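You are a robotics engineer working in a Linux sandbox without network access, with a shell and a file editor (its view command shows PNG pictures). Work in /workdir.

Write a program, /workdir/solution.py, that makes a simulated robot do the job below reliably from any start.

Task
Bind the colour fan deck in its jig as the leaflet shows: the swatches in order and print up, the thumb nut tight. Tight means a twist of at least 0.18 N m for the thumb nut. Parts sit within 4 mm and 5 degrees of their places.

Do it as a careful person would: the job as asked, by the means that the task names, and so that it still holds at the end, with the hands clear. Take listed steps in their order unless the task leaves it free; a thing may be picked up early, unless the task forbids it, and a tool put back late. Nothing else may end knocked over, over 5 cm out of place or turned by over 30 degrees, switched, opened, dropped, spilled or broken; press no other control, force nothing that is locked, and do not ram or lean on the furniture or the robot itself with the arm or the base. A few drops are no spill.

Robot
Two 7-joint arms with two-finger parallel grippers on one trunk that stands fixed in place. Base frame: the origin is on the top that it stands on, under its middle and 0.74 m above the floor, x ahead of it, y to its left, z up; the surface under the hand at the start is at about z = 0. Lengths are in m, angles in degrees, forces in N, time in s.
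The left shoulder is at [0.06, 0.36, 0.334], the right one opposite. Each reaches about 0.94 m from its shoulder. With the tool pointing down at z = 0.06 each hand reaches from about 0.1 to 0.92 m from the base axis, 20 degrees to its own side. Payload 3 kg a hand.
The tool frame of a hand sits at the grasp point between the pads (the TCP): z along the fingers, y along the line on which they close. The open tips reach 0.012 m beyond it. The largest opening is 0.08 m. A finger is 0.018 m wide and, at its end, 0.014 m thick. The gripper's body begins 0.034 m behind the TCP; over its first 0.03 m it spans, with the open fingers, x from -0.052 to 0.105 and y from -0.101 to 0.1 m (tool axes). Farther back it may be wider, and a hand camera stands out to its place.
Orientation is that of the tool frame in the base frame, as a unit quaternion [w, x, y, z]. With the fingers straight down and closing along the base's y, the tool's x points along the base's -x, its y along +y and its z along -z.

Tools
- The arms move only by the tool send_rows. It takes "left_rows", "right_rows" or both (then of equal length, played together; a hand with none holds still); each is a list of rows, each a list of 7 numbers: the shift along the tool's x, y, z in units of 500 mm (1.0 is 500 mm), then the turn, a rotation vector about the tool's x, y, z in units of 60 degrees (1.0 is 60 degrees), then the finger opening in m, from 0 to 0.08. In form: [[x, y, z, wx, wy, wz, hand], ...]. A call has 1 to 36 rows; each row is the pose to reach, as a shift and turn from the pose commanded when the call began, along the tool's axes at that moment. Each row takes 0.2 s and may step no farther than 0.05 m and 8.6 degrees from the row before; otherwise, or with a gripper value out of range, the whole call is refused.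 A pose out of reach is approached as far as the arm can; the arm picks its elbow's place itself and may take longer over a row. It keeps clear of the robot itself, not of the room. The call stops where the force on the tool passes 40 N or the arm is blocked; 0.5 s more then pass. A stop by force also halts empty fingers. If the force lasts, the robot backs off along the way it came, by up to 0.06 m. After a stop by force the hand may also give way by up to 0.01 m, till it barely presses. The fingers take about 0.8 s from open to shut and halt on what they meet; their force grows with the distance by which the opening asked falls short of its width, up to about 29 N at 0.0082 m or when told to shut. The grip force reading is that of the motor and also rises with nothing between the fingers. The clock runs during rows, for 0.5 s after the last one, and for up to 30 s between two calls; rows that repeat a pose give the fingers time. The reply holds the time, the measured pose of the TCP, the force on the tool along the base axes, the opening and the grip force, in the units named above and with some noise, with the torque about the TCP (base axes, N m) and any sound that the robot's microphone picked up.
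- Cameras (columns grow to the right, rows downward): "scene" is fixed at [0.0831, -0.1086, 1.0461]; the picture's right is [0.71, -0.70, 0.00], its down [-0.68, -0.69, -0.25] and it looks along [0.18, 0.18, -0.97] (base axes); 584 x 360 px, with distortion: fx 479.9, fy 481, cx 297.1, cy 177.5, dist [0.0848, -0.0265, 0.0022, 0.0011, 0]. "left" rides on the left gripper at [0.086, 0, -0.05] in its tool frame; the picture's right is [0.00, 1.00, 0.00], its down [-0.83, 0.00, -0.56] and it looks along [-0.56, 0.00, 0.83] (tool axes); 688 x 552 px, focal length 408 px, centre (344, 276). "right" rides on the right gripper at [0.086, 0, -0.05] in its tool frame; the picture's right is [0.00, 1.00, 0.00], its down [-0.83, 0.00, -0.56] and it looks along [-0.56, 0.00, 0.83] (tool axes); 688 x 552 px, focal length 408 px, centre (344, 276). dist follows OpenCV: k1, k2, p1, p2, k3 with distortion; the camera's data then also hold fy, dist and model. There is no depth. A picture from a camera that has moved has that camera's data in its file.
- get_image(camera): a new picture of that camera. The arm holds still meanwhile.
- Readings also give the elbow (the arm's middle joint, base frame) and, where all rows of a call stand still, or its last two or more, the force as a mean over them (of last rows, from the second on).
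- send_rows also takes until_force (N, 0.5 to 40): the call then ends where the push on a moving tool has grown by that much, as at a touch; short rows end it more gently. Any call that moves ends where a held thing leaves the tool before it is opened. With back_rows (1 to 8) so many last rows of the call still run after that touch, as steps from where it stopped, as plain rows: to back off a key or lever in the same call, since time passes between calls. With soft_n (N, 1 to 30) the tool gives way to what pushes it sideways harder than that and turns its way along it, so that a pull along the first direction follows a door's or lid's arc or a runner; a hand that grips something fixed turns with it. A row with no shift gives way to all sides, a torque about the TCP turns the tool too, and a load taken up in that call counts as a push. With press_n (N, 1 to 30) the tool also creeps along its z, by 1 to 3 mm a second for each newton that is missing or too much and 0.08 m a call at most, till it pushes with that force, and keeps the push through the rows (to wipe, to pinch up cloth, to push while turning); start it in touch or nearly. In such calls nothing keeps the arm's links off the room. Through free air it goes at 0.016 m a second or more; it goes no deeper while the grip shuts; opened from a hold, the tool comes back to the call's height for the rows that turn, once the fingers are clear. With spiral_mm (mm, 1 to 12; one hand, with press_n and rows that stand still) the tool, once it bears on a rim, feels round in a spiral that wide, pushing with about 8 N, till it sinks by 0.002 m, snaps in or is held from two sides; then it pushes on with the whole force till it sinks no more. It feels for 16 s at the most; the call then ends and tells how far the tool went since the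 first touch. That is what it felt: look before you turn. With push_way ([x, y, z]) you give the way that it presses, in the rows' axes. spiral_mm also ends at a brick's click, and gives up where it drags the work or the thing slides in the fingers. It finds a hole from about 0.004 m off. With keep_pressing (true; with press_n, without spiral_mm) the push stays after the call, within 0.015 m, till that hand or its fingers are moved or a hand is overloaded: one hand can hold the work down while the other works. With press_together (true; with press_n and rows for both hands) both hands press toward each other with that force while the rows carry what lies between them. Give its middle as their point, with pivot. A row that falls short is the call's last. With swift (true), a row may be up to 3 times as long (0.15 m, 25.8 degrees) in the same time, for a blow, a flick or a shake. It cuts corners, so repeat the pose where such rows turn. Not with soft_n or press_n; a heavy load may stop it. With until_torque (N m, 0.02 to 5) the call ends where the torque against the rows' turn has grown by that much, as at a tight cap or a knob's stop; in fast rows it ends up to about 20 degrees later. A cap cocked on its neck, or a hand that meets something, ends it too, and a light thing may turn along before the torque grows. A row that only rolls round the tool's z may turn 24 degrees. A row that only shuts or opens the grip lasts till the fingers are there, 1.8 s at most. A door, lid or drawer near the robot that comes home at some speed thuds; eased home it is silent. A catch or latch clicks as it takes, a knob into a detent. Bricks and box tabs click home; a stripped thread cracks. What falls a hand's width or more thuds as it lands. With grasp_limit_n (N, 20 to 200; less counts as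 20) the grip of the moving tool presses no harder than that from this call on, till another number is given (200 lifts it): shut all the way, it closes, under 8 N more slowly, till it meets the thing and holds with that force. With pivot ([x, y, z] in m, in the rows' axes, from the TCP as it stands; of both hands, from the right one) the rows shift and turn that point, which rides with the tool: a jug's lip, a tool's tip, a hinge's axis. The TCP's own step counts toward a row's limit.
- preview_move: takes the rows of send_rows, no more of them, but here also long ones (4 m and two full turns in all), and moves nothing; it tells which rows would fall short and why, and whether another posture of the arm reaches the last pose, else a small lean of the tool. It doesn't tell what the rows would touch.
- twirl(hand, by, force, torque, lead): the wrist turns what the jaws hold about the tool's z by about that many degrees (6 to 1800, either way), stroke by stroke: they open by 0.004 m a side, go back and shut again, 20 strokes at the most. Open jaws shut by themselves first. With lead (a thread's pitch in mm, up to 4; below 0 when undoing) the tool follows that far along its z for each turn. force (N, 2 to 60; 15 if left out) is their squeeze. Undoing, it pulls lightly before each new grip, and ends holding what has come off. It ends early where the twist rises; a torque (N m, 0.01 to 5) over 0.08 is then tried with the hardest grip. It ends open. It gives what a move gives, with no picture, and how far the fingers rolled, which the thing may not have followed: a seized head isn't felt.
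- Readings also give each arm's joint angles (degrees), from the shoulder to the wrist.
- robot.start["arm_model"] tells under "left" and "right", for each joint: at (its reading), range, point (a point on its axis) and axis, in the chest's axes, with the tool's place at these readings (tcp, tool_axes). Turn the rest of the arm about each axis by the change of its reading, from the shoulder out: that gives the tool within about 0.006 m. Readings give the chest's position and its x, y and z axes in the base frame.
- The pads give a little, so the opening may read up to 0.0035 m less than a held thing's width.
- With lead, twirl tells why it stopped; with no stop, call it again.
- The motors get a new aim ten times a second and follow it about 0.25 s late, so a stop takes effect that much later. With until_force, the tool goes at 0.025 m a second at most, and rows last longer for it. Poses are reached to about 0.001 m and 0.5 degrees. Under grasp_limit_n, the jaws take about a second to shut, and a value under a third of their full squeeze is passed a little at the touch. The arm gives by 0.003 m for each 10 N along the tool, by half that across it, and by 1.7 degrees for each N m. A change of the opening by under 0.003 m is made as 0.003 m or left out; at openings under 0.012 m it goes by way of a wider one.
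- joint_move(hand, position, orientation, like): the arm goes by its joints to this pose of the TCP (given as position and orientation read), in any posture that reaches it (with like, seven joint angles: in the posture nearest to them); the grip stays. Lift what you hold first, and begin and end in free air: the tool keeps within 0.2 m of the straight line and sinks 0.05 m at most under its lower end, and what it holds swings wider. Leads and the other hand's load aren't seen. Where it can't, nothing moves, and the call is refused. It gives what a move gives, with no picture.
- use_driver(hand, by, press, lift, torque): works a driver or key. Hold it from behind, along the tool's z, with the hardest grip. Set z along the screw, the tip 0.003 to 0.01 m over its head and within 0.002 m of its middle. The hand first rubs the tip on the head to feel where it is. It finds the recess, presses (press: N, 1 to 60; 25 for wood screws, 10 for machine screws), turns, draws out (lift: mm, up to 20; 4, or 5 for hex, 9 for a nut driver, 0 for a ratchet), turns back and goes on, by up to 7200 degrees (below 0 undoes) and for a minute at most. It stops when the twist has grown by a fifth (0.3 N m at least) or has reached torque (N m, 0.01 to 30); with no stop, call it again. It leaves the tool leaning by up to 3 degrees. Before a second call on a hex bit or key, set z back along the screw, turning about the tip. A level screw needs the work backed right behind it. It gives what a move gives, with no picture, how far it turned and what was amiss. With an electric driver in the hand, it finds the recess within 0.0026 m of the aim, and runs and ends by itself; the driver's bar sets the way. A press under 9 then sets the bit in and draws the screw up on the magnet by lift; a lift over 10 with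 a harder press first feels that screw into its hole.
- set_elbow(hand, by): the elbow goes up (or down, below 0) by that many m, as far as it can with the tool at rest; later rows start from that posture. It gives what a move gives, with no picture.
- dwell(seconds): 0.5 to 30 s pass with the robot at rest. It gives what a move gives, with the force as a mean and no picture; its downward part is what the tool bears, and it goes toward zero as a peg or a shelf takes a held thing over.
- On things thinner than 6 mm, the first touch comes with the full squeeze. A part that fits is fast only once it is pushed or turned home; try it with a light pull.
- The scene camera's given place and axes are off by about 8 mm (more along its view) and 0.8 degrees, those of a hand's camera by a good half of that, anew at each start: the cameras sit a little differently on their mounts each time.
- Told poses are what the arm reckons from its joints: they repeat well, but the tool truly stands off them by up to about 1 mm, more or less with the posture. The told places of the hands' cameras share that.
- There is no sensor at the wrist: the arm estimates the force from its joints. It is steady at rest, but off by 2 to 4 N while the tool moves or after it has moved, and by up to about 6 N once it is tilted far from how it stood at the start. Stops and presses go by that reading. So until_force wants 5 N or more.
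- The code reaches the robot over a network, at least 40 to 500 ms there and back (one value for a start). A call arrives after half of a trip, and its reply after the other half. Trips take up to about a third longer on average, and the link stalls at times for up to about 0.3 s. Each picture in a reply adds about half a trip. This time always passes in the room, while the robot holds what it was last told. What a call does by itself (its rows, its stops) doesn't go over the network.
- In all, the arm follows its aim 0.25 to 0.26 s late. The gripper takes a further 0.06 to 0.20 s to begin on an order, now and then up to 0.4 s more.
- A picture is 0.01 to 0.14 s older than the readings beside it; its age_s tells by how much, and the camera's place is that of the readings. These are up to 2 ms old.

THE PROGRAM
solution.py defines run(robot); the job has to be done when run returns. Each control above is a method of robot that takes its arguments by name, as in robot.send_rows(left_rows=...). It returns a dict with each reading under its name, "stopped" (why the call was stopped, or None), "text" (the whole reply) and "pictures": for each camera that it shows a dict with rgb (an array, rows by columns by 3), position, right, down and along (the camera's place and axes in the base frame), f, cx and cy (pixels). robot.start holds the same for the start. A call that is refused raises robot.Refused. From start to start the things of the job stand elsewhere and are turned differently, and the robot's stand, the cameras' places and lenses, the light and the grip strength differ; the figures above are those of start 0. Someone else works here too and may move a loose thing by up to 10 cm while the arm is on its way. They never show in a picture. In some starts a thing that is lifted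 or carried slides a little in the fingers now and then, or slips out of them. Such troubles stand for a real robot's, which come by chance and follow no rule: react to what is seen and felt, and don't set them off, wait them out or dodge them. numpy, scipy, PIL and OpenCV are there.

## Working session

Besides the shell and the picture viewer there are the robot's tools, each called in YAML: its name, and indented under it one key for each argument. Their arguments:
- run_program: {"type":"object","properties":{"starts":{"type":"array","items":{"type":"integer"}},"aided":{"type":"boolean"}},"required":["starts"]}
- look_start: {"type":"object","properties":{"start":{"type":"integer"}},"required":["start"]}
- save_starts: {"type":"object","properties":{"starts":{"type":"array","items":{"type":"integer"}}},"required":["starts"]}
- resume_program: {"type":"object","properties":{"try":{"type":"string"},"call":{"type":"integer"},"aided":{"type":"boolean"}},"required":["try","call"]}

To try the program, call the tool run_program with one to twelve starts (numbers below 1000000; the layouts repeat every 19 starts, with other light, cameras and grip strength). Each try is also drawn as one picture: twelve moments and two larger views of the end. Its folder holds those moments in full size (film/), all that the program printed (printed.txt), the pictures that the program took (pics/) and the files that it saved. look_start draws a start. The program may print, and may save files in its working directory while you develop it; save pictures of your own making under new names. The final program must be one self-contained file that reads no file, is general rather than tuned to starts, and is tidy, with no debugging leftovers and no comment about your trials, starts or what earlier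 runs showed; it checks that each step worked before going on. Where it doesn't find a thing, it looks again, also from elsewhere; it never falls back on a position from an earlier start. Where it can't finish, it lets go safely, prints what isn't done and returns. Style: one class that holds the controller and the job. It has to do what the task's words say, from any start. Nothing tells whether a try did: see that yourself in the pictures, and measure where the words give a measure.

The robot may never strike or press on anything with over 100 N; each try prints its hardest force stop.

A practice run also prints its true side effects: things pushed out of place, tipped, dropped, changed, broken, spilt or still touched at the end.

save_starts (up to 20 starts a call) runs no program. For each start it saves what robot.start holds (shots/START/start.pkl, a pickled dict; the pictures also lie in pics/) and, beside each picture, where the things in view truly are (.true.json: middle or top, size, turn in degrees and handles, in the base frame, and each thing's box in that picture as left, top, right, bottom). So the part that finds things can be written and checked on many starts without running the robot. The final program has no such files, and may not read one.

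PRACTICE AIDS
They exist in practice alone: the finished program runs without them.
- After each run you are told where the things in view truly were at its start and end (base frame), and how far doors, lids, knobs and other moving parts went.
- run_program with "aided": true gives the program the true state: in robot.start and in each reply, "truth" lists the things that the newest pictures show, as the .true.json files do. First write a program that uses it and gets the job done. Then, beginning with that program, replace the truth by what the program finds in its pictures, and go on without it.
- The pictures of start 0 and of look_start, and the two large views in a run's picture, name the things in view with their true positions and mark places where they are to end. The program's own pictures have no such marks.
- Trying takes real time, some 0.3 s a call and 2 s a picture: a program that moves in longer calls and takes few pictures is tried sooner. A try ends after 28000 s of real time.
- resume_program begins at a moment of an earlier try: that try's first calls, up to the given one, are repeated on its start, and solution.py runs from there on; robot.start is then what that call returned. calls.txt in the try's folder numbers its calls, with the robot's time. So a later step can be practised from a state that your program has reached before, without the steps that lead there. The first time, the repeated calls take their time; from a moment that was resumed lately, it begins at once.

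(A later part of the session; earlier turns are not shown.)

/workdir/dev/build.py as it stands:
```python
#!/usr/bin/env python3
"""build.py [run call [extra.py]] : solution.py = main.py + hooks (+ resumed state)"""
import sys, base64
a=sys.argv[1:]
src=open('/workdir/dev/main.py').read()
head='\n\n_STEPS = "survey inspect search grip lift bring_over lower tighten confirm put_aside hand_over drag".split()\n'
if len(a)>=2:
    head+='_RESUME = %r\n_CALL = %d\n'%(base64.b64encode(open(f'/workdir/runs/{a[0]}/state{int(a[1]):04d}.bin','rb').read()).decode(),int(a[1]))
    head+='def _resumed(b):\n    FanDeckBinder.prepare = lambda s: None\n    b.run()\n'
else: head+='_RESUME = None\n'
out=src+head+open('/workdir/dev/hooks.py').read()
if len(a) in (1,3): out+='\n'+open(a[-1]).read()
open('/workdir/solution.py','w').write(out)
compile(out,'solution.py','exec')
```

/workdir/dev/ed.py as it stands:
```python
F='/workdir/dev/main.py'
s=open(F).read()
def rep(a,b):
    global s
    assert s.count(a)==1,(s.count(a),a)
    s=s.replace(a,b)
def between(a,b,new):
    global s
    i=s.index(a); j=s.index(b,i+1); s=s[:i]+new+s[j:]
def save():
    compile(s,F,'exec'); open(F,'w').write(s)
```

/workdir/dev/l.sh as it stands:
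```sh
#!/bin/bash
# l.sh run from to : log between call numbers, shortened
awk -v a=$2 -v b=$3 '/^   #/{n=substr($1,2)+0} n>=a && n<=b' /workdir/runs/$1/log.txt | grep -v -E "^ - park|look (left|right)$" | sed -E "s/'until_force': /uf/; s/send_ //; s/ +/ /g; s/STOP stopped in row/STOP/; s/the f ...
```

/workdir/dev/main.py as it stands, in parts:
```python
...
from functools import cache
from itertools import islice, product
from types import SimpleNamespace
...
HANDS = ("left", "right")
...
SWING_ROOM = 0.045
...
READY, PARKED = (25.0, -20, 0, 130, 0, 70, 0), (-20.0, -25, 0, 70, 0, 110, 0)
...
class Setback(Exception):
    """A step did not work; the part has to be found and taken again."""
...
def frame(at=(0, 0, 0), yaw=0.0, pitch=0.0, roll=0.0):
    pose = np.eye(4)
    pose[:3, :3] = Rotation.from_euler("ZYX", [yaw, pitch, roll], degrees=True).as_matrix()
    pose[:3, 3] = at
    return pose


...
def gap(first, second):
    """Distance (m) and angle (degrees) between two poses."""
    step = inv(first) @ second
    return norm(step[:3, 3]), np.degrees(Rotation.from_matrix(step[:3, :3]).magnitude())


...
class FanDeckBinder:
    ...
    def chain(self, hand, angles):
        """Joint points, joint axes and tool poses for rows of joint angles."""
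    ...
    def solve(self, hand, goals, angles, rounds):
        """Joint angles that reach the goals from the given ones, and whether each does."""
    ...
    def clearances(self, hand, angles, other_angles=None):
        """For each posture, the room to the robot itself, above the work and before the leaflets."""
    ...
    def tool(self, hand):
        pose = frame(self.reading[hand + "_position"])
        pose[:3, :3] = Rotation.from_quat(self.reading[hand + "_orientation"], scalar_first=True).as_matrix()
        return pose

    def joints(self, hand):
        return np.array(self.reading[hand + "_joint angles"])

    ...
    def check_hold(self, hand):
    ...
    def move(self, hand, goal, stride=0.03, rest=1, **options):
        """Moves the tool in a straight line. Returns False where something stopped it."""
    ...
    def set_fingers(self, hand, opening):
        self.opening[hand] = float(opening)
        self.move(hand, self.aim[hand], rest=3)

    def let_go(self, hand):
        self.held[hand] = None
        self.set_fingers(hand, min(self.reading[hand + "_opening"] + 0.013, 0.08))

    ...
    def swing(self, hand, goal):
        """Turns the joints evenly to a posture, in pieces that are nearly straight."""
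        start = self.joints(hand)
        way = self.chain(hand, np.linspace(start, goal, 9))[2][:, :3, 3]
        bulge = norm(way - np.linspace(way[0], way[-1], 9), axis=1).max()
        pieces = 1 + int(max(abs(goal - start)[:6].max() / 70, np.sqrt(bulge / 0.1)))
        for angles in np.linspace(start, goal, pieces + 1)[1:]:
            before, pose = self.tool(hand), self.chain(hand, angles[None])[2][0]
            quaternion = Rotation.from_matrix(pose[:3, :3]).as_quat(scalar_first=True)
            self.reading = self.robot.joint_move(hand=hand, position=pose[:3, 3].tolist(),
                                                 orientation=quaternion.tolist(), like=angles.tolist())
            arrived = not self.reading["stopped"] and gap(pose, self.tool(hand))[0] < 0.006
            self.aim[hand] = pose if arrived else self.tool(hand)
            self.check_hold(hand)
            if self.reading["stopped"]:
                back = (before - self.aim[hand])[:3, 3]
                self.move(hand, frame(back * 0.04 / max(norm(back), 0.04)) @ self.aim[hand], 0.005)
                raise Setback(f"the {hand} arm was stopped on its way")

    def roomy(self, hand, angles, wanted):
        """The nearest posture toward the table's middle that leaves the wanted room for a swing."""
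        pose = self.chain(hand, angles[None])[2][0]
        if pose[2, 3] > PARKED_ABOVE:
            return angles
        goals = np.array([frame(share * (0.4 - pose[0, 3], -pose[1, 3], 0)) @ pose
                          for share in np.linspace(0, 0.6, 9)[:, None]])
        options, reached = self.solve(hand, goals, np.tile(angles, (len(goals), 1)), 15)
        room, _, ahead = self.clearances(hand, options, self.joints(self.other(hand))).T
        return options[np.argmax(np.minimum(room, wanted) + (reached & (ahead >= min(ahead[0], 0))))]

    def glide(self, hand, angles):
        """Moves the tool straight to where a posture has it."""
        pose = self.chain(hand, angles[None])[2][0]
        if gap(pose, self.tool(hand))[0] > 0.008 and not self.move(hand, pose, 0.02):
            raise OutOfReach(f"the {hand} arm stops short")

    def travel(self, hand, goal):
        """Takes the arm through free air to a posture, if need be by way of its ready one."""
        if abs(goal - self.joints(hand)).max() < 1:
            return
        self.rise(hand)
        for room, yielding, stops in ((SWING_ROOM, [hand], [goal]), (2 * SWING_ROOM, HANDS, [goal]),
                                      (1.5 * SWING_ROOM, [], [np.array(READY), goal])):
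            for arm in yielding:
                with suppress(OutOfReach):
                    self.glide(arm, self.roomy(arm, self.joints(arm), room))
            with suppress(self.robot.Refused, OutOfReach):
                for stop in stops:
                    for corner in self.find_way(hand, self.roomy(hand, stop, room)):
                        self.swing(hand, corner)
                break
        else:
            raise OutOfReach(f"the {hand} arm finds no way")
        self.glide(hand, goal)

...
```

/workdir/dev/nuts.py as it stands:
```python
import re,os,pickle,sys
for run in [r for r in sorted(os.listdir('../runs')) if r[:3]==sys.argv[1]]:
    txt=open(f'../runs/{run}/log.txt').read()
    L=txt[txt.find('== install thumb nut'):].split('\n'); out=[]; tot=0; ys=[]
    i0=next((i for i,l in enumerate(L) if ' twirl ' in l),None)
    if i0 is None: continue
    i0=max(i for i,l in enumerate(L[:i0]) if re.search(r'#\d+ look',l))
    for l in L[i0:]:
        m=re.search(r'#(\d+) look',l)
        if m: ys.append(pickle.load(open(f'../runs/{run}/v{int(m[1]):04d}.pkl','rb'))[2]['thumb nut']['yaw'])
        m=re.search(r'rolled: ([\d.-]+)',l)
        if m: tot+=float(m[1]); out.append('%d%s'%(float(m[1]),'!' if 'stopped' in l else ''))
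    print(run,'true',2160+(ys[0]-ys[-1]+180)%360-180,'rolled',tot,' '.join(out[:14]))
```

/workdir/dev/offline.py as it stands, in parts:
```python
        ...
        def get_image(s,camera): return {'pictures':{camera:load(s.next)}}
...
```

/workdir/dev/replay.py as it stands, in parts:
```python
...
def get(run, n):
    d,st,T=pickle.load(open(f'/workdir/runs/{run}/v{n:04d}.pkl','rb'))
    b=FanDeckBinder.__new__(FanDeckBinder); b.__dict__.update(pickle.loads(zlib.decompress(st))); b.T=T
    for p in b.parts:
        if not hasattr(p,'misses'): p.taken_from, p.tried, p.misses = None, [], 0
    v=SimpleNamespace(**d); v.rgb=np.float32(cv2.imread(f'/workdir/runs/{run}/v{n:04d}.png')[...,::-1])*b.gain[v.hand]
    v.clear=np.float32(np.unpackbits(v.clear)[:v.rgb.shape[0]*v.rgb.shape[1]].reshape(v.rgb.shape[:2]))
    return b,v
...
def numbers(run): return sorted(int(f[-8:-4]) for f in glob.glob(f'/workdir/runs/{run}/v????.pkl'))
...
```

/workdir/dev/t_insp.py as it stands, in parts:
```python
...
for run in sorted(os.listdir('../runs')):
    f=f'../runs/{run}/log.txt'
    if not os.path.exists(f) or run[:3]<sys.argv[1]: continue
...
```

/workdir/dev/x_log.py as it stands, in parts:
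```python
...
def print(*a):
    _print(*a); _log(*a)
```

```bash
cd /workdir/dev; cat s.sh; for r in 1009 1028 1066; do echo "#### $r"; ./s.sh 044_start$r | grep -B7 -A5 "does not reach$" | cut -c1-150 | head -48; done
```

```text
#!/bin/bash
# s.sh run [from to width] : the events of a run
/workdir/dev/l.sh $1 ${2:-0} ${3:-99999} ${4:-170} | grep -E "STOP|REFUSED|SETBACK|== |preview|grasp|shift|INSPECTED|INJECT|hand_over|put_aside|Error|line [0-9]+|END|SKIP" | sed -E 's/ clock.*//; s/\(left hand\)|\(right hand\)//; s/; the commanded.*//; s/ op 0.* STOP/ STOP/'
#### 1009
== install blue call 146
 grasp ('right', '[42.0 0.0 5.0 | 180.0 0.0 180.0]', 'crowd 0.0', 'direct')
== install teal call 174
 grasp ('left', '[51.0 0.0 6.7 | 180.0 -20.0 180.0]', 'crowd 0.0', 'direct')
 #191 joint_move REFUSED it found no way there; nothing moved {'position': [0.358, 0.637, 0.144], 'like': [39.043, -9.376, -97.374, 156.566, -88.622, 
 #191 joint_move REFUSED it found no way there; nothing moved {'position': [0.358, 0.637, 0.144], 'like': [39.043, -9.376, -97.374, 156.566, -88.622, 
 #191 joint_move REFUSED it found no way there; nothing moved {'position': [0.438, 0.685, 0.203], 'like': [47.0, -13.2, -96.333, 145.2, -88.067, 11.4,
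SETBACK in bring_over the left arm does not reach
 - put_aside left call 191
 #191 joint_move REFUSED it found no way there; nothing moved {'position': [0.415, 0.567, 0.147], 'like': [51.351, -9.687, -97.352, 157.084, -82.554, 
 #191 joint_move REFUSED it found no way there; nothing moved {'position': [0.415, 0.567, 0.147], 'like': [51.351, -9.687, -97.352, 157.084, -82.554, 
 #191 joint_move REFUSED it found no way there; nothing moved {'position': [0.438, 0.685, 0.203], 'like': [47.0, -13.2, -96.333, 145.2, -88.067, 11.4,
 #191 joint_move REFUSED it found no way there; nothing moved {'position': [0.316, 0.747, 0.179], 'like': [30.686, -3.927, -97.324, 149.382, -89.506, 
#### 1028
== install blue call 146
 grasp ('right', '[42.0 0.0 5.0 | 180.0 0.0 180.0]', 'crowd 0.0', 'direct')
== install teal call 174
 grasp ('left', '[51.0 0.0 6.7 | 180.0 -20.0 180.0]', 'crowd 0.0', 'direct')
 #190 joint_move REFUSED it found no way there; nothing moved {'position': [0.363, 0.637, 0.146], 'like': [41.084, -9.817, -99.376, 155.997, -89.609, 
 #190 joint_move REFUSED it found no way there; nothing moved {'position': [0.363, 0.637, 0.146], 'like': [41.084, -9.817, -99.376, 155.997, -89.609, 
 #190 joint_move REFUSED it found no way there; nothing moved {'position': [0.443, 0.686, 0.204], 'like': [49.067, -13.6, -98.4, 144.533, -88.867, 10.
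SETBACK in bring_over the left arm does not reach
 - put_aside left call 190
 #190 joint_move REFUSED it found no way there; nothing moved {'position': [0.42, 0.566, 0.149], 'like': [53.511, -10.116, -99.455, 156.493, -83.475, 
 #190 joint_move REFUSED it found no way there; nothing moved {'position': [0.42, 0.566, 0.149], 'like': [53.511, -10.116, -99.455, 156.493, -83.475, 
 #190 joint_move REFUSED it found no way there; nothing moved {'position': [0.443, 0.686, 0.204], 'like': [49.067, -13.6, -98.4, 144.533, -88.867, 10.
 #190 joint_move REFUSED it found no way there; nothing moved {'position': [0.321, 0.749, 0.183], 'like': [32.775, -4.343, -99.392, 148.787, -90.452, 
#### 1066
SETBACK in lower the blue is not between the fingers
 INSPECTED blue [287.6 371.0 31.3 | 0.1 0.7 0.3] view 184
== install teal call 184
 grasp ('left', '[60.0 0.0 6.7 | 180.0 -20.0 180.0]', 'crowd 0.0', 'direct')
 #198 joint_move REFUSED it found no way there; nothing moved {'position': [0.357, 0.641, 0.145], 'like': [39.526, -8.74, -98.373, 156.19, -89.823, 2.
 #198 joint_move REFUSED it found no way there; nothing moved {'position': [0.357, 0.641, 0.145], 'like': [39.526, -8.74, -98.373, 156.19, -89.823, 2.
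 #198 joint_move REFUSED it found no way there; nothing moved {'position': [0.436, 0.686, 0.201], 'like': [47.467, -12.867, -97.333, 145.2, -89.333, 1
SETBACK in bring_over the left arm does not reach
 - put_aside left call 198
 #198 joint_move REFUSED it found no way there; nothing moved {'position': [0.413, 0.572, 0.147], 'like': [51.257, -9.096, -98.088, 156.757, -83.954, 
 #198 joint_move REFUSED it found no way there; nothing moved {'position': [0.413, 0.572, 0.147], 'like': [51.257, -9.096, -98.088, 156.757, -83.954, 
 #198 joint_move REFUSED it found no way there; nothing moved {'position': [0.436, 0.686, 0.201], 'like': [47.467, -12.867, -97.333, 145.2, -89.333, 1
 #198 joint_move REFUSED it found no way there; nothing moved {'position': [0.388, 0.577, 0.137], 'like': [47.445, -10.98, -98.623, 158.692, -86.31, 1
--
 #198 joint_move REFUSED it found no way there; nothing moved {'position': [0.436, 0.686, 0.201], 'like': [47.467, -12.867, -97.333, 145.2, -89.333, 1
 #198 joint_move REFUSED it found no way there; nothing moved {'position': [0.314, 0.751, 0.182], 'like': [31.237, -3.305, -98.339, 148.932, -90.671, 
 #198 joint_move REFUSED it found no way there; nothing moved {'position': [0.314, 0.751, 0.182], 'like': [31.237, -3.305, -98.339, 148.932, -90.671, 
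 #198 joint_move REFUSED it found no way there; nothing moved {'position': [0.436, 0.686, 0.201], 'like': [47.467, -12.867, -97.333, 145.2, -89.333, 1
 #198 joint_move REFUSED it found no way there; nothing moved {'position': [0.293, 0.773, 0.188], 'like': [28.13, -2.494, -98.238, 147.75, -91.923, 4.
 #198 joint_move REFUSED it found no way there; nothing moved {'position': [0.293, 0.773, 0.188], 'like': [28.13, -2.494, -98.238, 147.75, -91.923, 4.
 #198 joint_move REFUSED it found no way there; nothing moved {'position': [0.436, 0.686, 0.201], 'like': [47.467, -12.867, -97.333, 145.2, -89.333, 1
SETBACK in bring_over the left arm does not reach
 #199 366s l {uf12} at [199.3 643.4 24.1] F [-0.4, 0.7, -1.4] STOP 26 : FORCE
 INSPECTED teal [256.0 659.7 17.8 | -163.6 -0.0 -0.0] view 212
 INSPECTED blue [287.6 371.1 30.3 | 0.0 -0.1 0.1] view 218
 grasp ('left', '[42.0 0.0 6.7 | 180.0 -20.0 180.0]', 'crowd 0.0', 'direct')
 #232 joint_move REFUSED it found no way there; nothing moved {'position': [0.368, 0.628, 0.141], 'like': [47.244, -9.633, -104.05, 156.074, -88.553, 
 #232 joint_move REFUSED it found no way there; nothing moved {'position': [0.388, 0.62, 0.147], 'like': [49.134, -8.947, -102.519, 155.313, -86.548, 
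 #232 joint_move REFUSED it found no way there; nothing moved {'position': [0.452, 0.677, 0.198], 'like': [55.267, -12.933, -102.933, 144.133, -88.267
SETBACK in bring_over the left arm does not reach
 - put_aside left call 232
 #232 joint_move REFUSED it found no way there; nothing moved {'position': [0.424, 0.553, 0.143], 'like': [60.228, -9.923, -104.395, 156.584, -82.446,
 #232 joint_move REFUSED it found no way there; nothing moved {'position': [0.424, 0.553, 0.143], 'like': [60.228, -9.923, -104.395, 156.584, -82.446,
 #232 joint_move REFUSED it found no way there; nothing moved {'position': [0.452, 0.677, 0.198], 'like': [55.267, -12.933, -102.933, 144.133, -88.267
 #232 joint_move REFUSED it found no way there; nothing moved {'position': [0.489, 0.611, 0.259], 'like': [39.493, -10.043, -86.86, 152.096, -62.69, -
--
 #232 joint_move REFUSED it found no way there; nothing moved {'position': [0.452, 0.677, 0.198], 'like': [55.267, -12.933, -102.933, 144.133, -88.267
 #232 joint_move REFUSED it found no way there; nothing moved {'position': [0.423, 0.567, 0.163], 'like': [40.846, -13.936, -86.776, 158.0, -76.474, 3
 #232 joint_move REFUSED it found no way there; nothing moved {'position': [0.437, 0.582, 0.175], 'like': [40.302, -10.636, -85.069, 155.247, -78.139,
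 #232 joint_move REFUSED it found no way there; nothing moved {'position': [0.452, 0.677, 0.198], 'like': [55.267, -12.933, -102.933, 144.133, -88.267
 #232 joint_move REFUSED it found no way there; nothing moved {'position': [0.309, 0.766, 0.188], 'like': [35.54, -3.181, -103.756, 147.62, -90.783, 3
 #232 joint_move REFUSED it found no way there; nothing moved {'position': [0.309, 0.766, 0.188], 'like': [35.54, -3.181, -103.756, 147.62, -90.783, 3
 #232 joint_move REFUSED it found no way there; nothing moved {'position': [0.452, 0.677, 0.198], 'like': [55.267, -12.933, -102.933, 144.133, -88.267
SETBACK in bring_over the left arm does not reach
 #233 435s l {uf12} at [215.8 648.1 24.2] F [-0.6, 1.0, 0.1] STOP 26 : FORCE
 INSPECTED teal [256.2 660.0 18.1 | -163.7 -0.0 -0.0] view 246
 INSPECTED blue [287.4 371.3 30.2 | 0.1 -0.1 0.1] view 252
 grasp ('left', '[42.0 0.0 6.0 | 180.0 10.0 180.0]', 'crowd 0.0', 'direct')
```

```bash
cd /workdir/dev; ./l.sh 044_start1009 186 200 190 | grep -v "REFUSED\|  fit" | head -24; python3 - <<'E'
from offline import *
ns=numbers('044_start1009'); n=max(k for k in ns if k<191); b,v=get('044_start1009',n)
print(n,b.joints('left'),b.arm['left']['range'].T, b.clearances('left',b.joints('left')[None],b.joints('right')))
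E
grep -c REFUSED ../runs/04[134]_*/log.txt ../runs/03[89]_*/log.txt | grep -v ":0" | sed 's/..\/runs\///; s/\/log.txt//' | tr '\n' ' '
```

```text
 #186 283s l at [202.5 643.7 37.5] F [-1.0, -0.6, 0.0] op 0.0482 g 0 
 #187 285s l {uf8} at [207.4 645.3 24. ] F [-0.3, -0.3, 0.6] op 0.0482 g 0 
 fit teal v[188] [256.2 659.8 17.1 | -163.4 -0.2 -0.1] share 1.00 moved 0.4 mm 0.3 deg T [ 0.6 0.3 -0.7]
 fit teal v[183, 185, 188] [256.1 659.8 17.3 | -163.4 -0.2 -0.4] share 1.00 moved 0.3 mm 0.2 deg T [ 0.6 0.2 -0.6]
 #189 286s l at [207.3 645.3 24.1] F [0.0, -0.2, 1.1] op 0.0393 g 22 
 - lift left call 189
 #190 288s l at [206.8 645.4 43.9] F [0.2, -0.6, -1.2] op 0.0393 g 21 
 #191 289s l at [207.1 644.8 118.9] F [-0.1, -0.5, -0.8] op 0.0393 g 22 
 - bring_over left call 191
SETBACK in bring_over the left arm does not reach
Trying again: the left arm does not reach.
 - put_aside left call 191
 - bring_over left call 191
 #192 294s joint l at [254.2 726.4 151.5] F [-0.9, -1.1, -0.5] op 0.0393 g 22 
 #193 296s joint l at [237.9 733.2 151.9] F [0.5, -1.2, 1.1] op 0.0393 g 22 
 #194 298s joint l at [214.6 645.9 118.3] F [0.4, -0.5, 2.4] op 0.0393 g 21 
 #196 299s l at [214.7 646.1 118.3] F [0.2, -0.5, 2.2] op 0.0393 g 22 
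 fit teal v[197] [166.8 632.0 111.5 | 16.4 0.3 0.0] share 1.00 moved 1.0 mm 0.2 deg T [ 1.4 0.5 -0.7]
 in hand [44.5 0.4 24.1 | -179.9 20.2 -180.0]
 #198 304s l {uf12} at [214.1 645.8 29. ] F [0.4, -1.8, 1.1] op 0.0393 g 22 
 #199 306s l {uf6} at [214.2 646.3 24.2] F [0.0, -1.0, 2.3] op 0.0393 g 22 
 #200 308s l at [214.2 646.2 24.2] F [0.0, -1.1, 2.5] op 0.0521 g 0 
188 [  49.6  -34.8 -140.6  149.7 -137.4    2.1 -123.1] [[-164.  -99. -164.    6. -164.  -33. -209.]
 [ 164.   99.  164.  174.  164.  179.  119.]] [[ 0.102 -0.08   0.27 ]]
041_start63:1 041_start65:1 041_start71:1 041_start73:1 043_start1009:12 044_start1009:18 044_start1028:19 044_start1066:41 039_start59:18 
```

```bash
cd /workdir/dev; cat x_one.py; python3 - <<'E'
from ed import *
rep('''    def roomy(self, hand, angles, wanted):
        """The nearest posture toward the table's middle that leaves the wanted room for a swing."""''',
'''    def roomy(self, hand, angles, wanted, least=0.0):
        """The nearest posture, at least that share of the way to the table's middle, with room for a swing."""''')
rep("for share in np.linspace(0, 0.6, 9)[:, None]])","for share in np.linspace(least, 0.6, 9)[:, None]])")
rep("""        for room, yielding, stops in ((SWING_ROOM, [hand], [goal]), (2 * SWING_ROOM, HANDS, [goal]),
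                                      (1.5 * SWING_ROOM, [], [np.array(READY), goal])):
            for arm in yielding:
                with suppress(OutOfReach):
                    self.glide(arm, self.roomy(arm, self.joints(arm), room))
""","""        for room, yielding, stops in ((SWING_ROOM, {hand: 0}, [goal]),
                                      (2 * SWING_ROOM, dict.fromkeys(HANDS, 0), [goal]),
                                      (1.5 * SWING_ROOM, {}, [np.array(READY), goal]),
                                      (1.5 * SWING_ROOM, {hand: 0.45}, [goal])):
            for arm, least in yielding.items():
                with suppress(OutOfReach):
                    self.glide(arm, self.roomy(arm, self.joints(arm), room, least))
""")
save()
E
python3 - <<'E'
from offline import *
b,v=get('044_start1009',197); j=b.joints('left'); print(j)
pose=b.chain('left',j[None])[2][0]
for name,target in (('middle',(0.4,0)),('out',(0.3,0.85)),('ahead',(0.5,0.6))):
    goals=np.array([frame(s*np.r_[target-pose[:2,3],0])@pose for s in np.linspace(0,0.6,5)])
    o,r=b.solve('left',goals,np.tile(j,(5,1)),15); print(name); print(np.c_[goals[:,:2,3],o.round(),r,b.clearances('left',o)])
for a in ([39.043, -9.376, -97.374, 156.566, -88.622,2,-60],[47.0, -13.2, -96.333, 145.2, -88.067, 11.4,-80]): print(b.clearances('left',np.array([a])), b.chain('left',np.array([a]))[2][0][:3,2], b.chain('left',np.array([a]))[0][0][[3,4]])
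E
grep REFUSED ../runs/044_start1009/log.txt | sed 's/.*moved//' | uniq | head -12
```

```text
print = lambda *a: _log(*a)
def _resumed(b):
    part = next(p for p in b.parts if not p.done)
    b.free_hands()
    b.search(part)
    b.install(part)
[-54.5  -3.5  -2.7 158.8 -20.   42.3 -23.7]
middle
[[  0.215   0.646 -54.     -4.     -3.    159.    -20.     42.    -24.      1.      0.144   0.014   0.275]
 [  0.242   0.549 -46.    -12.      4.    168.    -11.     43.    -16.      1.      0.075   0.014   0.239]
 [  0.27    0.452 -32.    -17.     11.    173.      2.     44.     -7.      1.      0.043   0.014   0.208]
 [  0.298   0.355 -17.    -16.     18.    171.     15.     45.      3.      1.      0.049   0.014   0.184]
 [  0.326   0.258  -7.    -10.     25.    165.     22.     44.     15.      1.      0.1     0.014   0.176]]
out
[[  0.215   0.646 -54.     -4.     -3.    159.    -20.     42.    -24.      1.      0.144   0.014   0.275]
 [  0.227   0.676 -55.      1.     -3.    153.    -20.     43.    -25.      1.      0.177   0.014   0.268]
 [  0.24    0.707 -55.      5.     -3.    147.    -19.     45.    -26.      1.      0.21    0.014   0.25 ]
 [  0.253   0.738 -55.      9.     -4.    141.    -18.     46.    -28.      1.      0.233   0.014   0.236]
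 [  0.266   0.768 -56.     14.     -4.    135.    -17.     48.    -29.      1.      0.252   0.014   0.224]]
ahead
[[  0.215   0.646 -54.     -4.     -3.    159.    -20.     42.    -24.      1.      0.144   0.014   0.275]
 [  0.257   0.639 -51.     -1.      0.    155.    -16.     44.    -21.      1.      0.157   0.014   0.239]
 [  0.3     0.632 -48.      3.      3.    150.    -14.     46.    -18.      1.      0.175   0.014   0.2  ]
 [  0.343   0.625 -46.      6.      5.    145.    -12.     48.    -15.      1.      0.198   0.014   0.164]
 [  0.386   0.618 -43.     10.      7.    140.    -10.     50.    -12.      1.      0.225   0.014   0.129]]
[[0.073 0.032 0.187]] [ 0.295  0.261 -0.919] [[0.063 0.463 0.644]
 [0.224 0.624 0.324]]
[[0.136 0.086 0.142]] [ 0.342  0.409 -0.846] [[0.065 0.475 0.64 ]
 [0.294 0.648 0.371]]
 {'position': [0.358, 0.637, 0.144], 'like': [39.043, -9.376, -97.374, 156.566, -88.622, 2.954, -77.488]}
 {'position': [0.438, 0.685, 0.203], 'like': [47.0, -13.2, -96.333, 145.2, -88.067, 11.4, -77.467]}
 {'position': [0.415, 0.567, 0.147], 'like': [51.351, -9.687, -97.352, 157.084, -82.554, 1.999, -70.319]}
 {'position': [0.438, 0.685, 0.203], 'like': [47.0, -13.2, -96.333, 145.2, -88.067, 11.4, -77.467]}
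 {'position': [0.316, 0.747, 0.179], 'like': [30.686, -3.927, -97.324, 149.382, -89.506, 4.613, -79.719]}
 {'position': [0.438, 0.685, 0.203], 'like': [47.0, -13.2, -96.333, 145.2, -88.067, 11.4, -77.467]}
 {'position': [0.295, 0.77, 0.186], 'like': [27.538, -3.107, -97.23, 148.199, -90.797, 4.781, -81.786]}
 {'position': [0.438, 0.685, 0.203], 'like': [47.0, -13.2, -96.333, 145.2, -88.067, 11.4, -77.467]}
 {'position': [0.242, 0.354, 0.164], 'like': [76.243, 40.9, -3.713, 85.273, 21.239, 49.251, 102.262]}
 {'position': [0.254, 0.335, 0.165], 'like': [81.33, 40.348, -7.59, 85.011, 0.076, 53.643, -104.465]}
 {'position': [0.362, 0.47, 0.835], 'like': [-20.0, -25.0, 0.0, 70.0, 0.0, 110.0, 0.0]}
 {'position': [0.084, 0.141, 0.112], 'like': [77.705, 14.675, 9.069, 137.552, -8.04, 27.597, -11.42]}
```

```bash
cd /workdir/dev; cp main_v7.py main.py; cat > x_ref.py <<'E'
def _resumed(b):
    r = b.robot.r
    b.reading = r.start
    start = b.joints("left")
    first = np.array([39.043, -9.376, -97.374, 156.566, -88.622, 2.954, -77.488])
    print(start)
    for share in (1.0, 0.9, 1.15, 1.3, 1.5, 0.75, 0.5, 0.3, 1.0, 1.5, 2.0):
        a = start + share * (first - start)
        pose = b.chain("left", a[None])[2][0]
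        try:
            out = r.joint_move(hand="left", position=pose[:3, 3].tolist(), orientation=Rotation.from_matrix(pose[:3, :3]).as_quat(scalar_first=True).tolist(), like=a.tolist())
            print(share, "ok", a.round(), out["left_joint angles"], out["clock"])
        except r.Refused as e:
            print(share, "refused", str(e)[:40])
E
./build.py 044_start1009 174 x_ref.py
```

```text
(no output)
```

resume_program:
  try: "044_start1009"
  call: 191

```text
start 1009: the program ran to its end; ended at 298 s after 11 calls; force stops 0; side effects: fan teal is still touched; picture: runs/045_start1009/film.png
truly, at the start (base frame, m): back cover middle [0.226, 0.343, 0.042], turned 24.0 degrees; purple swatch middle [0.385, 0.619, 0.016], turned -74.0 degrees; blue swatch middle [0.273, 0.18, 0.016], turned -90.0 degrees; teal swatch middle [0.21, 0.646, 0.016], turned 106.0 degrees; green swatch middle [0.433, 0.18, 0.016], turned -90.0 degrees; yellow swatch middle [0.252, 0.502, 0.016], turned -74.0 degrees; orange swatch middle [0.364, 0.691, 0.016], turned -74.0 degrees; red swatch middle [0.273, 0.105, 0.016], turned 90.0 degrees; pink swatch middle [0.231, 0.574, 0.016], turned -74.0 degrees; front cover middle [0.433, 0.255, 0.016], turned -90.0 degrees; spacer collar middle [0.216, 0.395, 0.005], turned -92.0 degrees; sign arch middle [0.479, -0.07, 0.048], turned -90.0 degrees; orange tester pot middle [0.404, 0.009, 0.026], turned -120.0 degrees; arch holder middle [0.495, -0.07, 0.011], turned -90.0 degrees; pink tester pot middle [0.404, -0.073, 0.026], turned -60.0 degrees; green tester pot middle [0.322, 0.009, 0.026], turned -105.0 degrees
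truly, at the end (base frame, m): back cover middle [0.335, 0.371, 0.049], turned -90.0 degrees; purple swatch middle [0.335, 0.37, 0.024], turned -90.0 degrees; blue swatch middle [0.335, 0.37, 0.028], turned -90.0 degrees; teal swatch middle [0.404, 0.535, 0.134], turned -141.0 degrees; green swatch middle [0.433, 0.18, 0.016], turned -90.0 degrees; yellow swatch middle [0.252, 0.502, 0.016], turned -74.0 degrees; orange swatch middle [0.364, 0.691, 0.016], turned -74.0 degrees; red swatch middle [0.273, 0.105, 0.016], turned 90.0 degrees; pink swatch middle [0.231, 0.574, 0.016], turned -74.0 degrees; front cover middle [0.433, 0.255, 0.016], turned -90.0 degrees; spacer collar middle [0.216, 0.395, 0.005], turned -92.0 degrees; ribbed drying board middle [0.308, 0.597, 0.007], turned -74.0 degrees; leaflet middle [0.621, 0.356, 0.133], turned -88.0 degrees; ribbed drying board middle [0.353, 0.18, 0.007], turned -90.0 degrees
[  58.    -9.8 -144.5  152.8 -132.1  -17.9 -116.2]
1.0 refused it found no way there; nothing moved
0.9 refused it found no way there; nothing moved
1.15 refused it found no way there; nothing moved
1.3 refused it found no way there; nothing moved
1.5 refused it found no way there; nothing moved
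0.75 ok [  44.   -9. -109.  156.  -99.   -2.  -87.] [40.3, -11.1, -105.8, 156.0, -99.0, -0.8, -88.5] 291.3
0.5 ok [  49.  -10. -121.  155. -110.   -7.  -97.] [46.5, -10.1, -119.1, 155.0, -109.1, -6.9, -98.4] 292.4
0.3 ok [  52.  -10. -130.  154. -119.  -12. -105.] [54.1, -9.3, -132.8, 154.6, -115.7, -12.4, -108.6] 293.4
1.0 ok [ 39.  -9. -97. 157. -89.   3. -77.] [38.2, -10.7, -96.6, 156.4, -90.2, 4.1, -76.9] 295.1
1.5 ok [ 30.  -9. -74. 158. -67.  13. -58.] [27.0, -8.3, -71.2, 158.7, -65.6, 12.4, -59.5] 296.6
2.0 ok [ 20.  -9. -50. 160. -45.  24. -39.] [18.3, -8.7, -48.4, 160.4, -44.7, 23.6, -39.2] 298.0
```

```bash
cd /workdir/dev; python3 - <<'E'
from ed import *
rep("""        for angles in np.linspace(start, goal, pieces + 1)[1:]:
            before, pose = self.tool(hand), self.chain(hand, angles[None])[2][0]
            quaternion = Rotation.from_matrix(pose[:3, :3]).as_quat(scalar_first=True)
            self.reading = self.robot.joint_move(hand=hand, position=pose[:3, 3].tolist(),
                                                 orientation=quaternion.tolist(), like=angles.tolist())
            arrived = not self.reading["stopped"] and gap(pose, self.tool(hand))[0] < 0.006
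            self.aim[hand] = pose if arrived else self.tool(hand)
            self.check_hold(hand)
            if self.reading["stopped"]:
                back = (before - self.aim[hand])[:3, 3]
                self.move(hand, frame(back * 0.04 / max(norm(back), 0.04)) @ self.aim[hand], 0.005)
                raise Setback(f"the {hand} arm was stopped on its way")
""",'''        for piece in pairwise(np.linspace(start, goal, pieces + 1)):
            self.turn_joints(hand, *piece)

    def turn_joints(self, hand, start, goal):
        """Makes one piece of a swing; where the robot finds no way for it, in two halves."""
        before, pose = self.tool(hand), self.chain(hand, goal[None])[2][0]
        quaternion = Rotation.from_matrix(pose[:3, :3]).as_quat(scalar_first=True)
        try:
            self.reading = self.robot.joint_move(hand=hand, position=pose[:3, 3].tolist(),
                                                 orientation=quaternion.tolist(), like=goal.tolist())
        except self.robot.Refused:
            if abs(goal - start).max() < 25:
                raise
            for half in pairwise(np.linspace(start, goal, 3)):
                self.turn_joints(hand, *half)
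            return
        arrived = not self.reading["stopped"] and gap(pose, self.tool(hand))[0] < 0.006
        self.aim[hand] = pose if arrived else self.tool(hand)
        self.check_hold(hand)
        if self.reading["stopped"]:
            back = (before - self.aim[hand])[:3, 3]
            self.move(hand, frame(back * 0.04 / max(norm(back), 0.04)) @ self.aim[hand], 0.005)
            raise Setback(f"the {hand} arm was stopped on its way")
''')
rep("from itertools import islice, product","from itertools import islice, pairwise, product")
save()
E
python3 --version; grep -B3 -A3 REFUSED ../runs/041_start{63,65,71,73}/log.txt | grep REFUSED | sed 's/.*041_//' | cut -c1-230; ./s.sh 044_start1046 440 999 200 | tail -22; grep "no room" ../runs/044_start1046/log.txt | cut -c1-500 | head -2; python3 nuts.py 044
```

```text
Python 3.13.15
start63/log.txt:   #185 joint_move REFUSED it found no way there; nothing moved {'position': [0.382, 0.36, 0.835], 'like': [0.0, -25.0, 0.0, 70.0, 0.0, 110.0, 0.0]}
start65/log.txt:   #162 joint_move REFUSED it found no way there; nothing moved {'position': [0.264, 0.377, 0.117], 'like': [77.913, 54.549, -5.233, 66.513, 4.945, 59.145, -103.646]}
start71/log.txt:   #169 joint_move REFUSED it found no way there; nothing moved {'position': [0.246, 0.264, 0.117], 'like': [79.259, 33.774, -6.308, 103.939, 5.177, 42.564, -102.5]}
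start73/log.txt:   #174 joint_move REFUSED it found no way there; nothing moved {'position': [0.362, -0.25, 0.835], 'like': [20.0, -25.0, 0.0, 70.0, 0.0, 110.0, 0.0]}
 INSPECTED spacer collar [113.9 -24.2 9.4 | -0.0 0.3 -0.9] view 447
 grasp ('left', '[0.0 0.0 4.5 | 15.0 0.0 180.0]', 'crowd 0.0', 'direct')
== install thumb nut call 475
 INSPECTED thumb nut [482.8 -401.4 13.0 | -0.0 -1.6 0.2] view 484
 grasp ('right', '[0.0 0.0 0.5 | -150.0 0.0 -180.0]', 'crowd 0.0', 'direct')
 #509 807s r {uf6} at [ 236.6 -130.7 88. ] F [1.0, -0.5, 1.8] STOP 2 : FORCE
 #510 810s twirl r {'by': 1080, 'force': 20, 'torque': 0.3, 'lead': 1.25} at [ 236.6 -130.7 88. ] F [1.0, -0.1, 1.5] STOP the wrist has no room to roll 
SETBACK in tighten the right arm has no room to turn the thumb nut
 INSPECTED thumb nut [237.7 -131.1 88.7 | 0.0 -0.8 -1.6] view 525
 grasp ('left', '[0.0 0.0 0.5 | -45.0 0.0 180.0]', 'crowd 0.0', 'direct')
 #536 851s l {uf6} at [ 240.2 -131.9 90.4] F [1.6, -1.2, 1.7] STOP 4 : FORCE
 #544 1026s twirl l {'by': 469, 'force': 20, 'torque': 0.3, 'lead': 1.25} at [ 237. -130.2 81. ] F [0.5, -0.9, -0.3] STOP the twist at the wrist rose to the torque asked for 
 #547 1040s twirl l {'by': 30, 'force': 60, 'torque': 0.25, 'lead': 1.25} at [ 238.9 -129. 80.5] F [1.3, -1.2, 2.2] STOP the twist at the wrist rose to the torque asked for 
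 #548 1053s twirl l {'by': 60, 'force': 60, 'torque': 0.38, 'lead': 1.25} at [ 238. -128.7 80.2] F [0.5, 0.3, 0.2] STOP the twist at the wrist rose to the torque asked for 
END calls 553
   #510 810s twirl r {'by': 1080, 'force': 20, 'torque': 0.3, 'lead': 1.25} at [ 236.6 -130.7   88. ] F [1.0, -0.1, 1.5] op 0.0254 g 24 STOP the wrist has no room to roll 
      TEXT fingers rolled: 0.0 / strokes: 0 / stopped: the wrist has no room to roll [-0.13, 0.14, -0.05]
044_start1009 true 2186.0 rolled 2241.0 960 910 30 279! 2! 60
044_start1017 true 2183.0 rolled 2262.0 1030 900 30 240 2! 60
044_start1028 true 2193.0 rolled 2210.0 961 910 30 305! 2! 2!
044_start1036 true 2183.0 rolled 2248.0 1080 1020 30 56! 2! 60
044_start1043 true 2194.0 rolled 2203.0 1020 845 30 304! 2! 2!
044_start1046 true 2193.0 rolled 2191.0 0! 970 900 30 288! 1! 2!
044_start1049 true 2193.0 rolled 2184.0 1080 1020 30 51! 1! 2!
044_start1055 true 2189.0 rolled 2167.0 1080 1020 30 34! 1! 2!
044_start1066 true 2190.0 rolled 2176.0 960 910 30 272! 2! 2!
044_start1100 true 2194.0 rolled 2192.0 1020 900 30 239! 1! 2!
```

```bash
cd /workdir/dev; cp main.py main_v8.py; for r in 1009 1017 1036; do grep -h "twirl\| g [0-9][0-9]" ../runs/044_start$r/log.txt | grep -v TEXT | tail -8 | cut -c1-135 | sed -n '2p;8p'; done; cat nuts.py | head -20; ls ../runs/044_start1009/state* | tail -1; ls x_*.py
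```

```text
   #603 906s send_ r {'until_force': 6} at [287.4 370.6  87.5] F [-0.5, -2.0, 4.4] op 0.0257 g 22  
   #615 1104s twirl r {'by': 60, 'force': 60, 'torque': 0.38, 'lead': 1.25} at [287.1 369.6  80.3] F [-0.9, -1.1, 2.2] op 0.0389 g 0  
   #599 924s send_ r {'until_force': 6} at [ 286.1 -133.    88.4] F [-0.4, -0.5, 0.3] op 0.0246 g 27 STOP stopped in row 3 (right hand)
   #612 1126s twirl r {'by': 60, 'force': 60, 'torque': 0.38, 'lead': 1.25} at [ 285.3 -132.    80. ] F [0.5, -0.8, 0.2] op 0.0406 g 0 
   #521 818s send_ r {'until_force': 6} at [ 286.3 -129.4   88.6] F [-2.9, -2.9, 2.5] op 0.0248 g 20  
   #536 1006s twirl r {'by': 60, 'force': 60, 'torque': 0.38, 'lead': 1.25} at [ 288.  -129.4   80.4] F [-0.4, -0.1, -0.5] op 0.0391 g 
import re,os,pickle,sys
for run in [r for r in sorted(os.listdir('../runs')) if r[:3]==sys.argv[1]]:
    txt=open(f'../runs/{run}/log.txt').read()
    L=txt[txt.find('== install thumb nut'):].split('\n'); out=[]; tot=0; ys=[]
    i0=next((i for i,l in enumerate(L) if ' twirl ' in l),None)
    if i0 is None: continue
    i0=max(i for i,l in enumerate(L[:i0]) if re.search(r'#\d+ look',l))
    for l in L[i0:]:
        m=re.search(r'#(\d+) look',l)
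        if m: ys.append(pickle.load(open(f'../runs/{run}/v{int(m[1]):04d}.pkl','rb'))[2]['thumb nut']['yaw'])
        m=re.search(r'rolled: ([\d.-]+)',l)
        if m: tot+=float(m[1]); out.append('%d%s'%(float(m[1]),'!' if 'stopped' in l else ''))
    print(run,'true',2160+(ys[0]-ys[-1]+180)%360-180,'rolled',tot,' '.join(out[:14]))
../runs/044_start1009/state0560.bin
x_body.py
x_fault.py
x_flip.py
x_log.py
x_nut.py
x_nut2.py
x_one.py
x_r2.py
x_reach.py
x_ref.py
x_rim.py
x_spiral.py
x_sweep.py
x_torque.py
x_touch.py
```

```bash
cd /workdir/dev; cat > x_tw.py <<'E'
def _resumed(b):
    r = b.robot.r
    b.reading = r.start
    h = "right"
    b.aim[h] = b.tool(h)
    def yaw():
        return [t["yaw"] for t in r.get_image(camera=h)["truth"] if t["name"] == "thumb nut"]
    def tz():
        return np.mean([r.dwell(seconds=1)[h + "_wrist_torque"][2] for _ in range(8)])
    b.opening[h] = 0.04
    print("open", round(tz(), 3), yaw())
    b.set_fingers(h, 0.0)
    print("shut", round(tz(), 3), b.reading[h + "_grip_force"])
    for step in [2] * 8 + [-2] * 14:
        b.move(h, b.aim[h] @ frame(yaw=step), rest=2)
        print(step, round(tz(), 2), yaw(), end="; ")
    b.let_go(h)
    print("open", round(tz(), 3), yaw())
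E
./build.py 044_start1036 $(ls ../runs/044_start1036/state* | tail -1 | sed 's/.*state0*//; s/.bin//') x_tw.py
```

```text
(no output)
```

resume_program:
  try: "044_start1036"
  call: 536
  aided: true

```text
start 1036: the program ran to its end; ended at 1383 s after 248 calls; force stops 0; side effects: none; picture: runs/046_start1036/film.png
truly, at the start (base frame, m): back cover middle [0.194, -0.242, 0.045], turned -58.0 degrees; purple swatch middle [0.362, 0.138, 0.016], turned -65.0 degrees; blue swatch middle [0.237, -0.319, 0.016], turned -92.0 degrees; teal swatch middle [0.185, 0.139, 0.016], turned 115.0 degrees; green swatch middle [0.397, -0.326, 0.016], turned -92.0 degrees; yellow swatch middle [0.248, 0.003, 0.016], turned -65.0 degrees; orange swatch middle [0.33, 0.206, 0.016], turned -65.0 degrees; red swatch middle [0.234, -0.394, 0.016], turned 88.0 degrees; pink swatch middle [0.216, 0.071, 0.016], turned -65.0 degrees; front cover middle [0.4, -0.251, 0.016], turned -92.0 degrees; spacer collar middle [0.453, -0.151, 0.005], turned -150.0 degrees; thumb nut middle [0.556, -0.407, 0.007], turned 77.0 degrees; leaflet middle [0.59, -0.125, 0.133], turned -87.0 degrees; orange tester pot middle [0.404, -0.491, 0.026], turned -120.0 degrees; ribbed drying board middle [0.317, -0.323, 0.007], turned -92.0 degrees; sign arch middle [0.479, -0.57, 0.048], turned -90.0 degrees
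truly, at the end (base frame, m): back cover middle [0.335, -0.13, 0.048], turned -91.0 degrees; purple swatch middle [0.335, -0.13, 0.024], turned -90.0 degrees; blue swatch middle [0.335, -0.13, 0.028], turned -91.0 degrees; teal swatch middle [0.335, -0.13, 0.032], turned -91.0 degrees; green swatch middle [0.336, -0.129, 0.036], turned -91.0 degrees; yellow swatch middle [0.335, -0.13, 0.04], turned -91.0 degrees; orange swatch middle [0.335, -0.13, 0.044], turned -91.0 degrees; red swatch middle [0.335, -0.13, 0.048], turned -91.0 degrees; pink swatch middle [0.335, -0.13, 0.052], turned -91.0 degrees; front cover middle [0.335, -0.13, 0.056], turned -91.0 degrees; spacer collar middle [0.288, -0.129, 0.062], turned -161.0 degrees; thumb nut middle [0.288, -0.129, 0.073], turned -158.0 degrees; ribbed drying board middle [0.317, -0.323, 0.007], turned -92.0 degrees; ribbed drying board middle [0.288, 0.105, 0.007], turned -65.0 degrees; leaflet middle [0.59, -0.125, 0.133], turned -87.0 degrees; green tester pot middle [0.322, -0.491, 0.026], turned -105.0 degrees
open -0.076 [-160.0]
shut -0.014 19.8
2 -0.04 [-160.0]; 2 -0.05 [-160.0]; 2 -0.12 [-161.0]; 2 -0.18 [-161.0]; 2 -0.15 [-160.0]; 2 -0.14 [-160.0]; 2 -0.15 [-160.0]; 2 -0.11 [-160.0]; -2 -0.2 [-159.0]; -2 -0.18 [-158.0]; -2 -0.1 [-158.0]; -2 -0.13 [-158.0]; -2 -0.03 [-157.0]; -2 0.02 [-157.0]; -2 0.04 [-157.0]; -2 0.03 [-157.0]; -2 -0.02 [-157.0]; -2 0.01 [-157.0]; -2 0.01 [-157.0]; -2 -0.05 [-157.0]; -2 -0.0 [-158.0]; -2 0.05 [-158.0]; open -0.015 [-158.0]
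```

```bash
cd /workdir/dev; awk 'length>120' main.py; python3 -m pyflakes main.py 2>&1 | head -3; python3 - <<'E'
import ast,re
s=open('main.py').read(); t=ast.parse(s)
names=[n.name for n in ast.walk(t) if isinstance(n,ast.FunctionDef)]+[n.id for a in t.body if isinstance(a,ast.Assign) for x in a.targets for n in ast.walk(x) if isinstance(n,ast.Name)]+[a.asname or a.name for n in t.body if isinstance(n,(ast.Import,ast.ImportFrom)) for a in n.names]
print([n for n in names if len(re.findall(r'\b'+n+r'\b',s))<2])
E
cp main.py ../solution.py
```

```text
python3.13: No module named pyflakes
['__init__']
```

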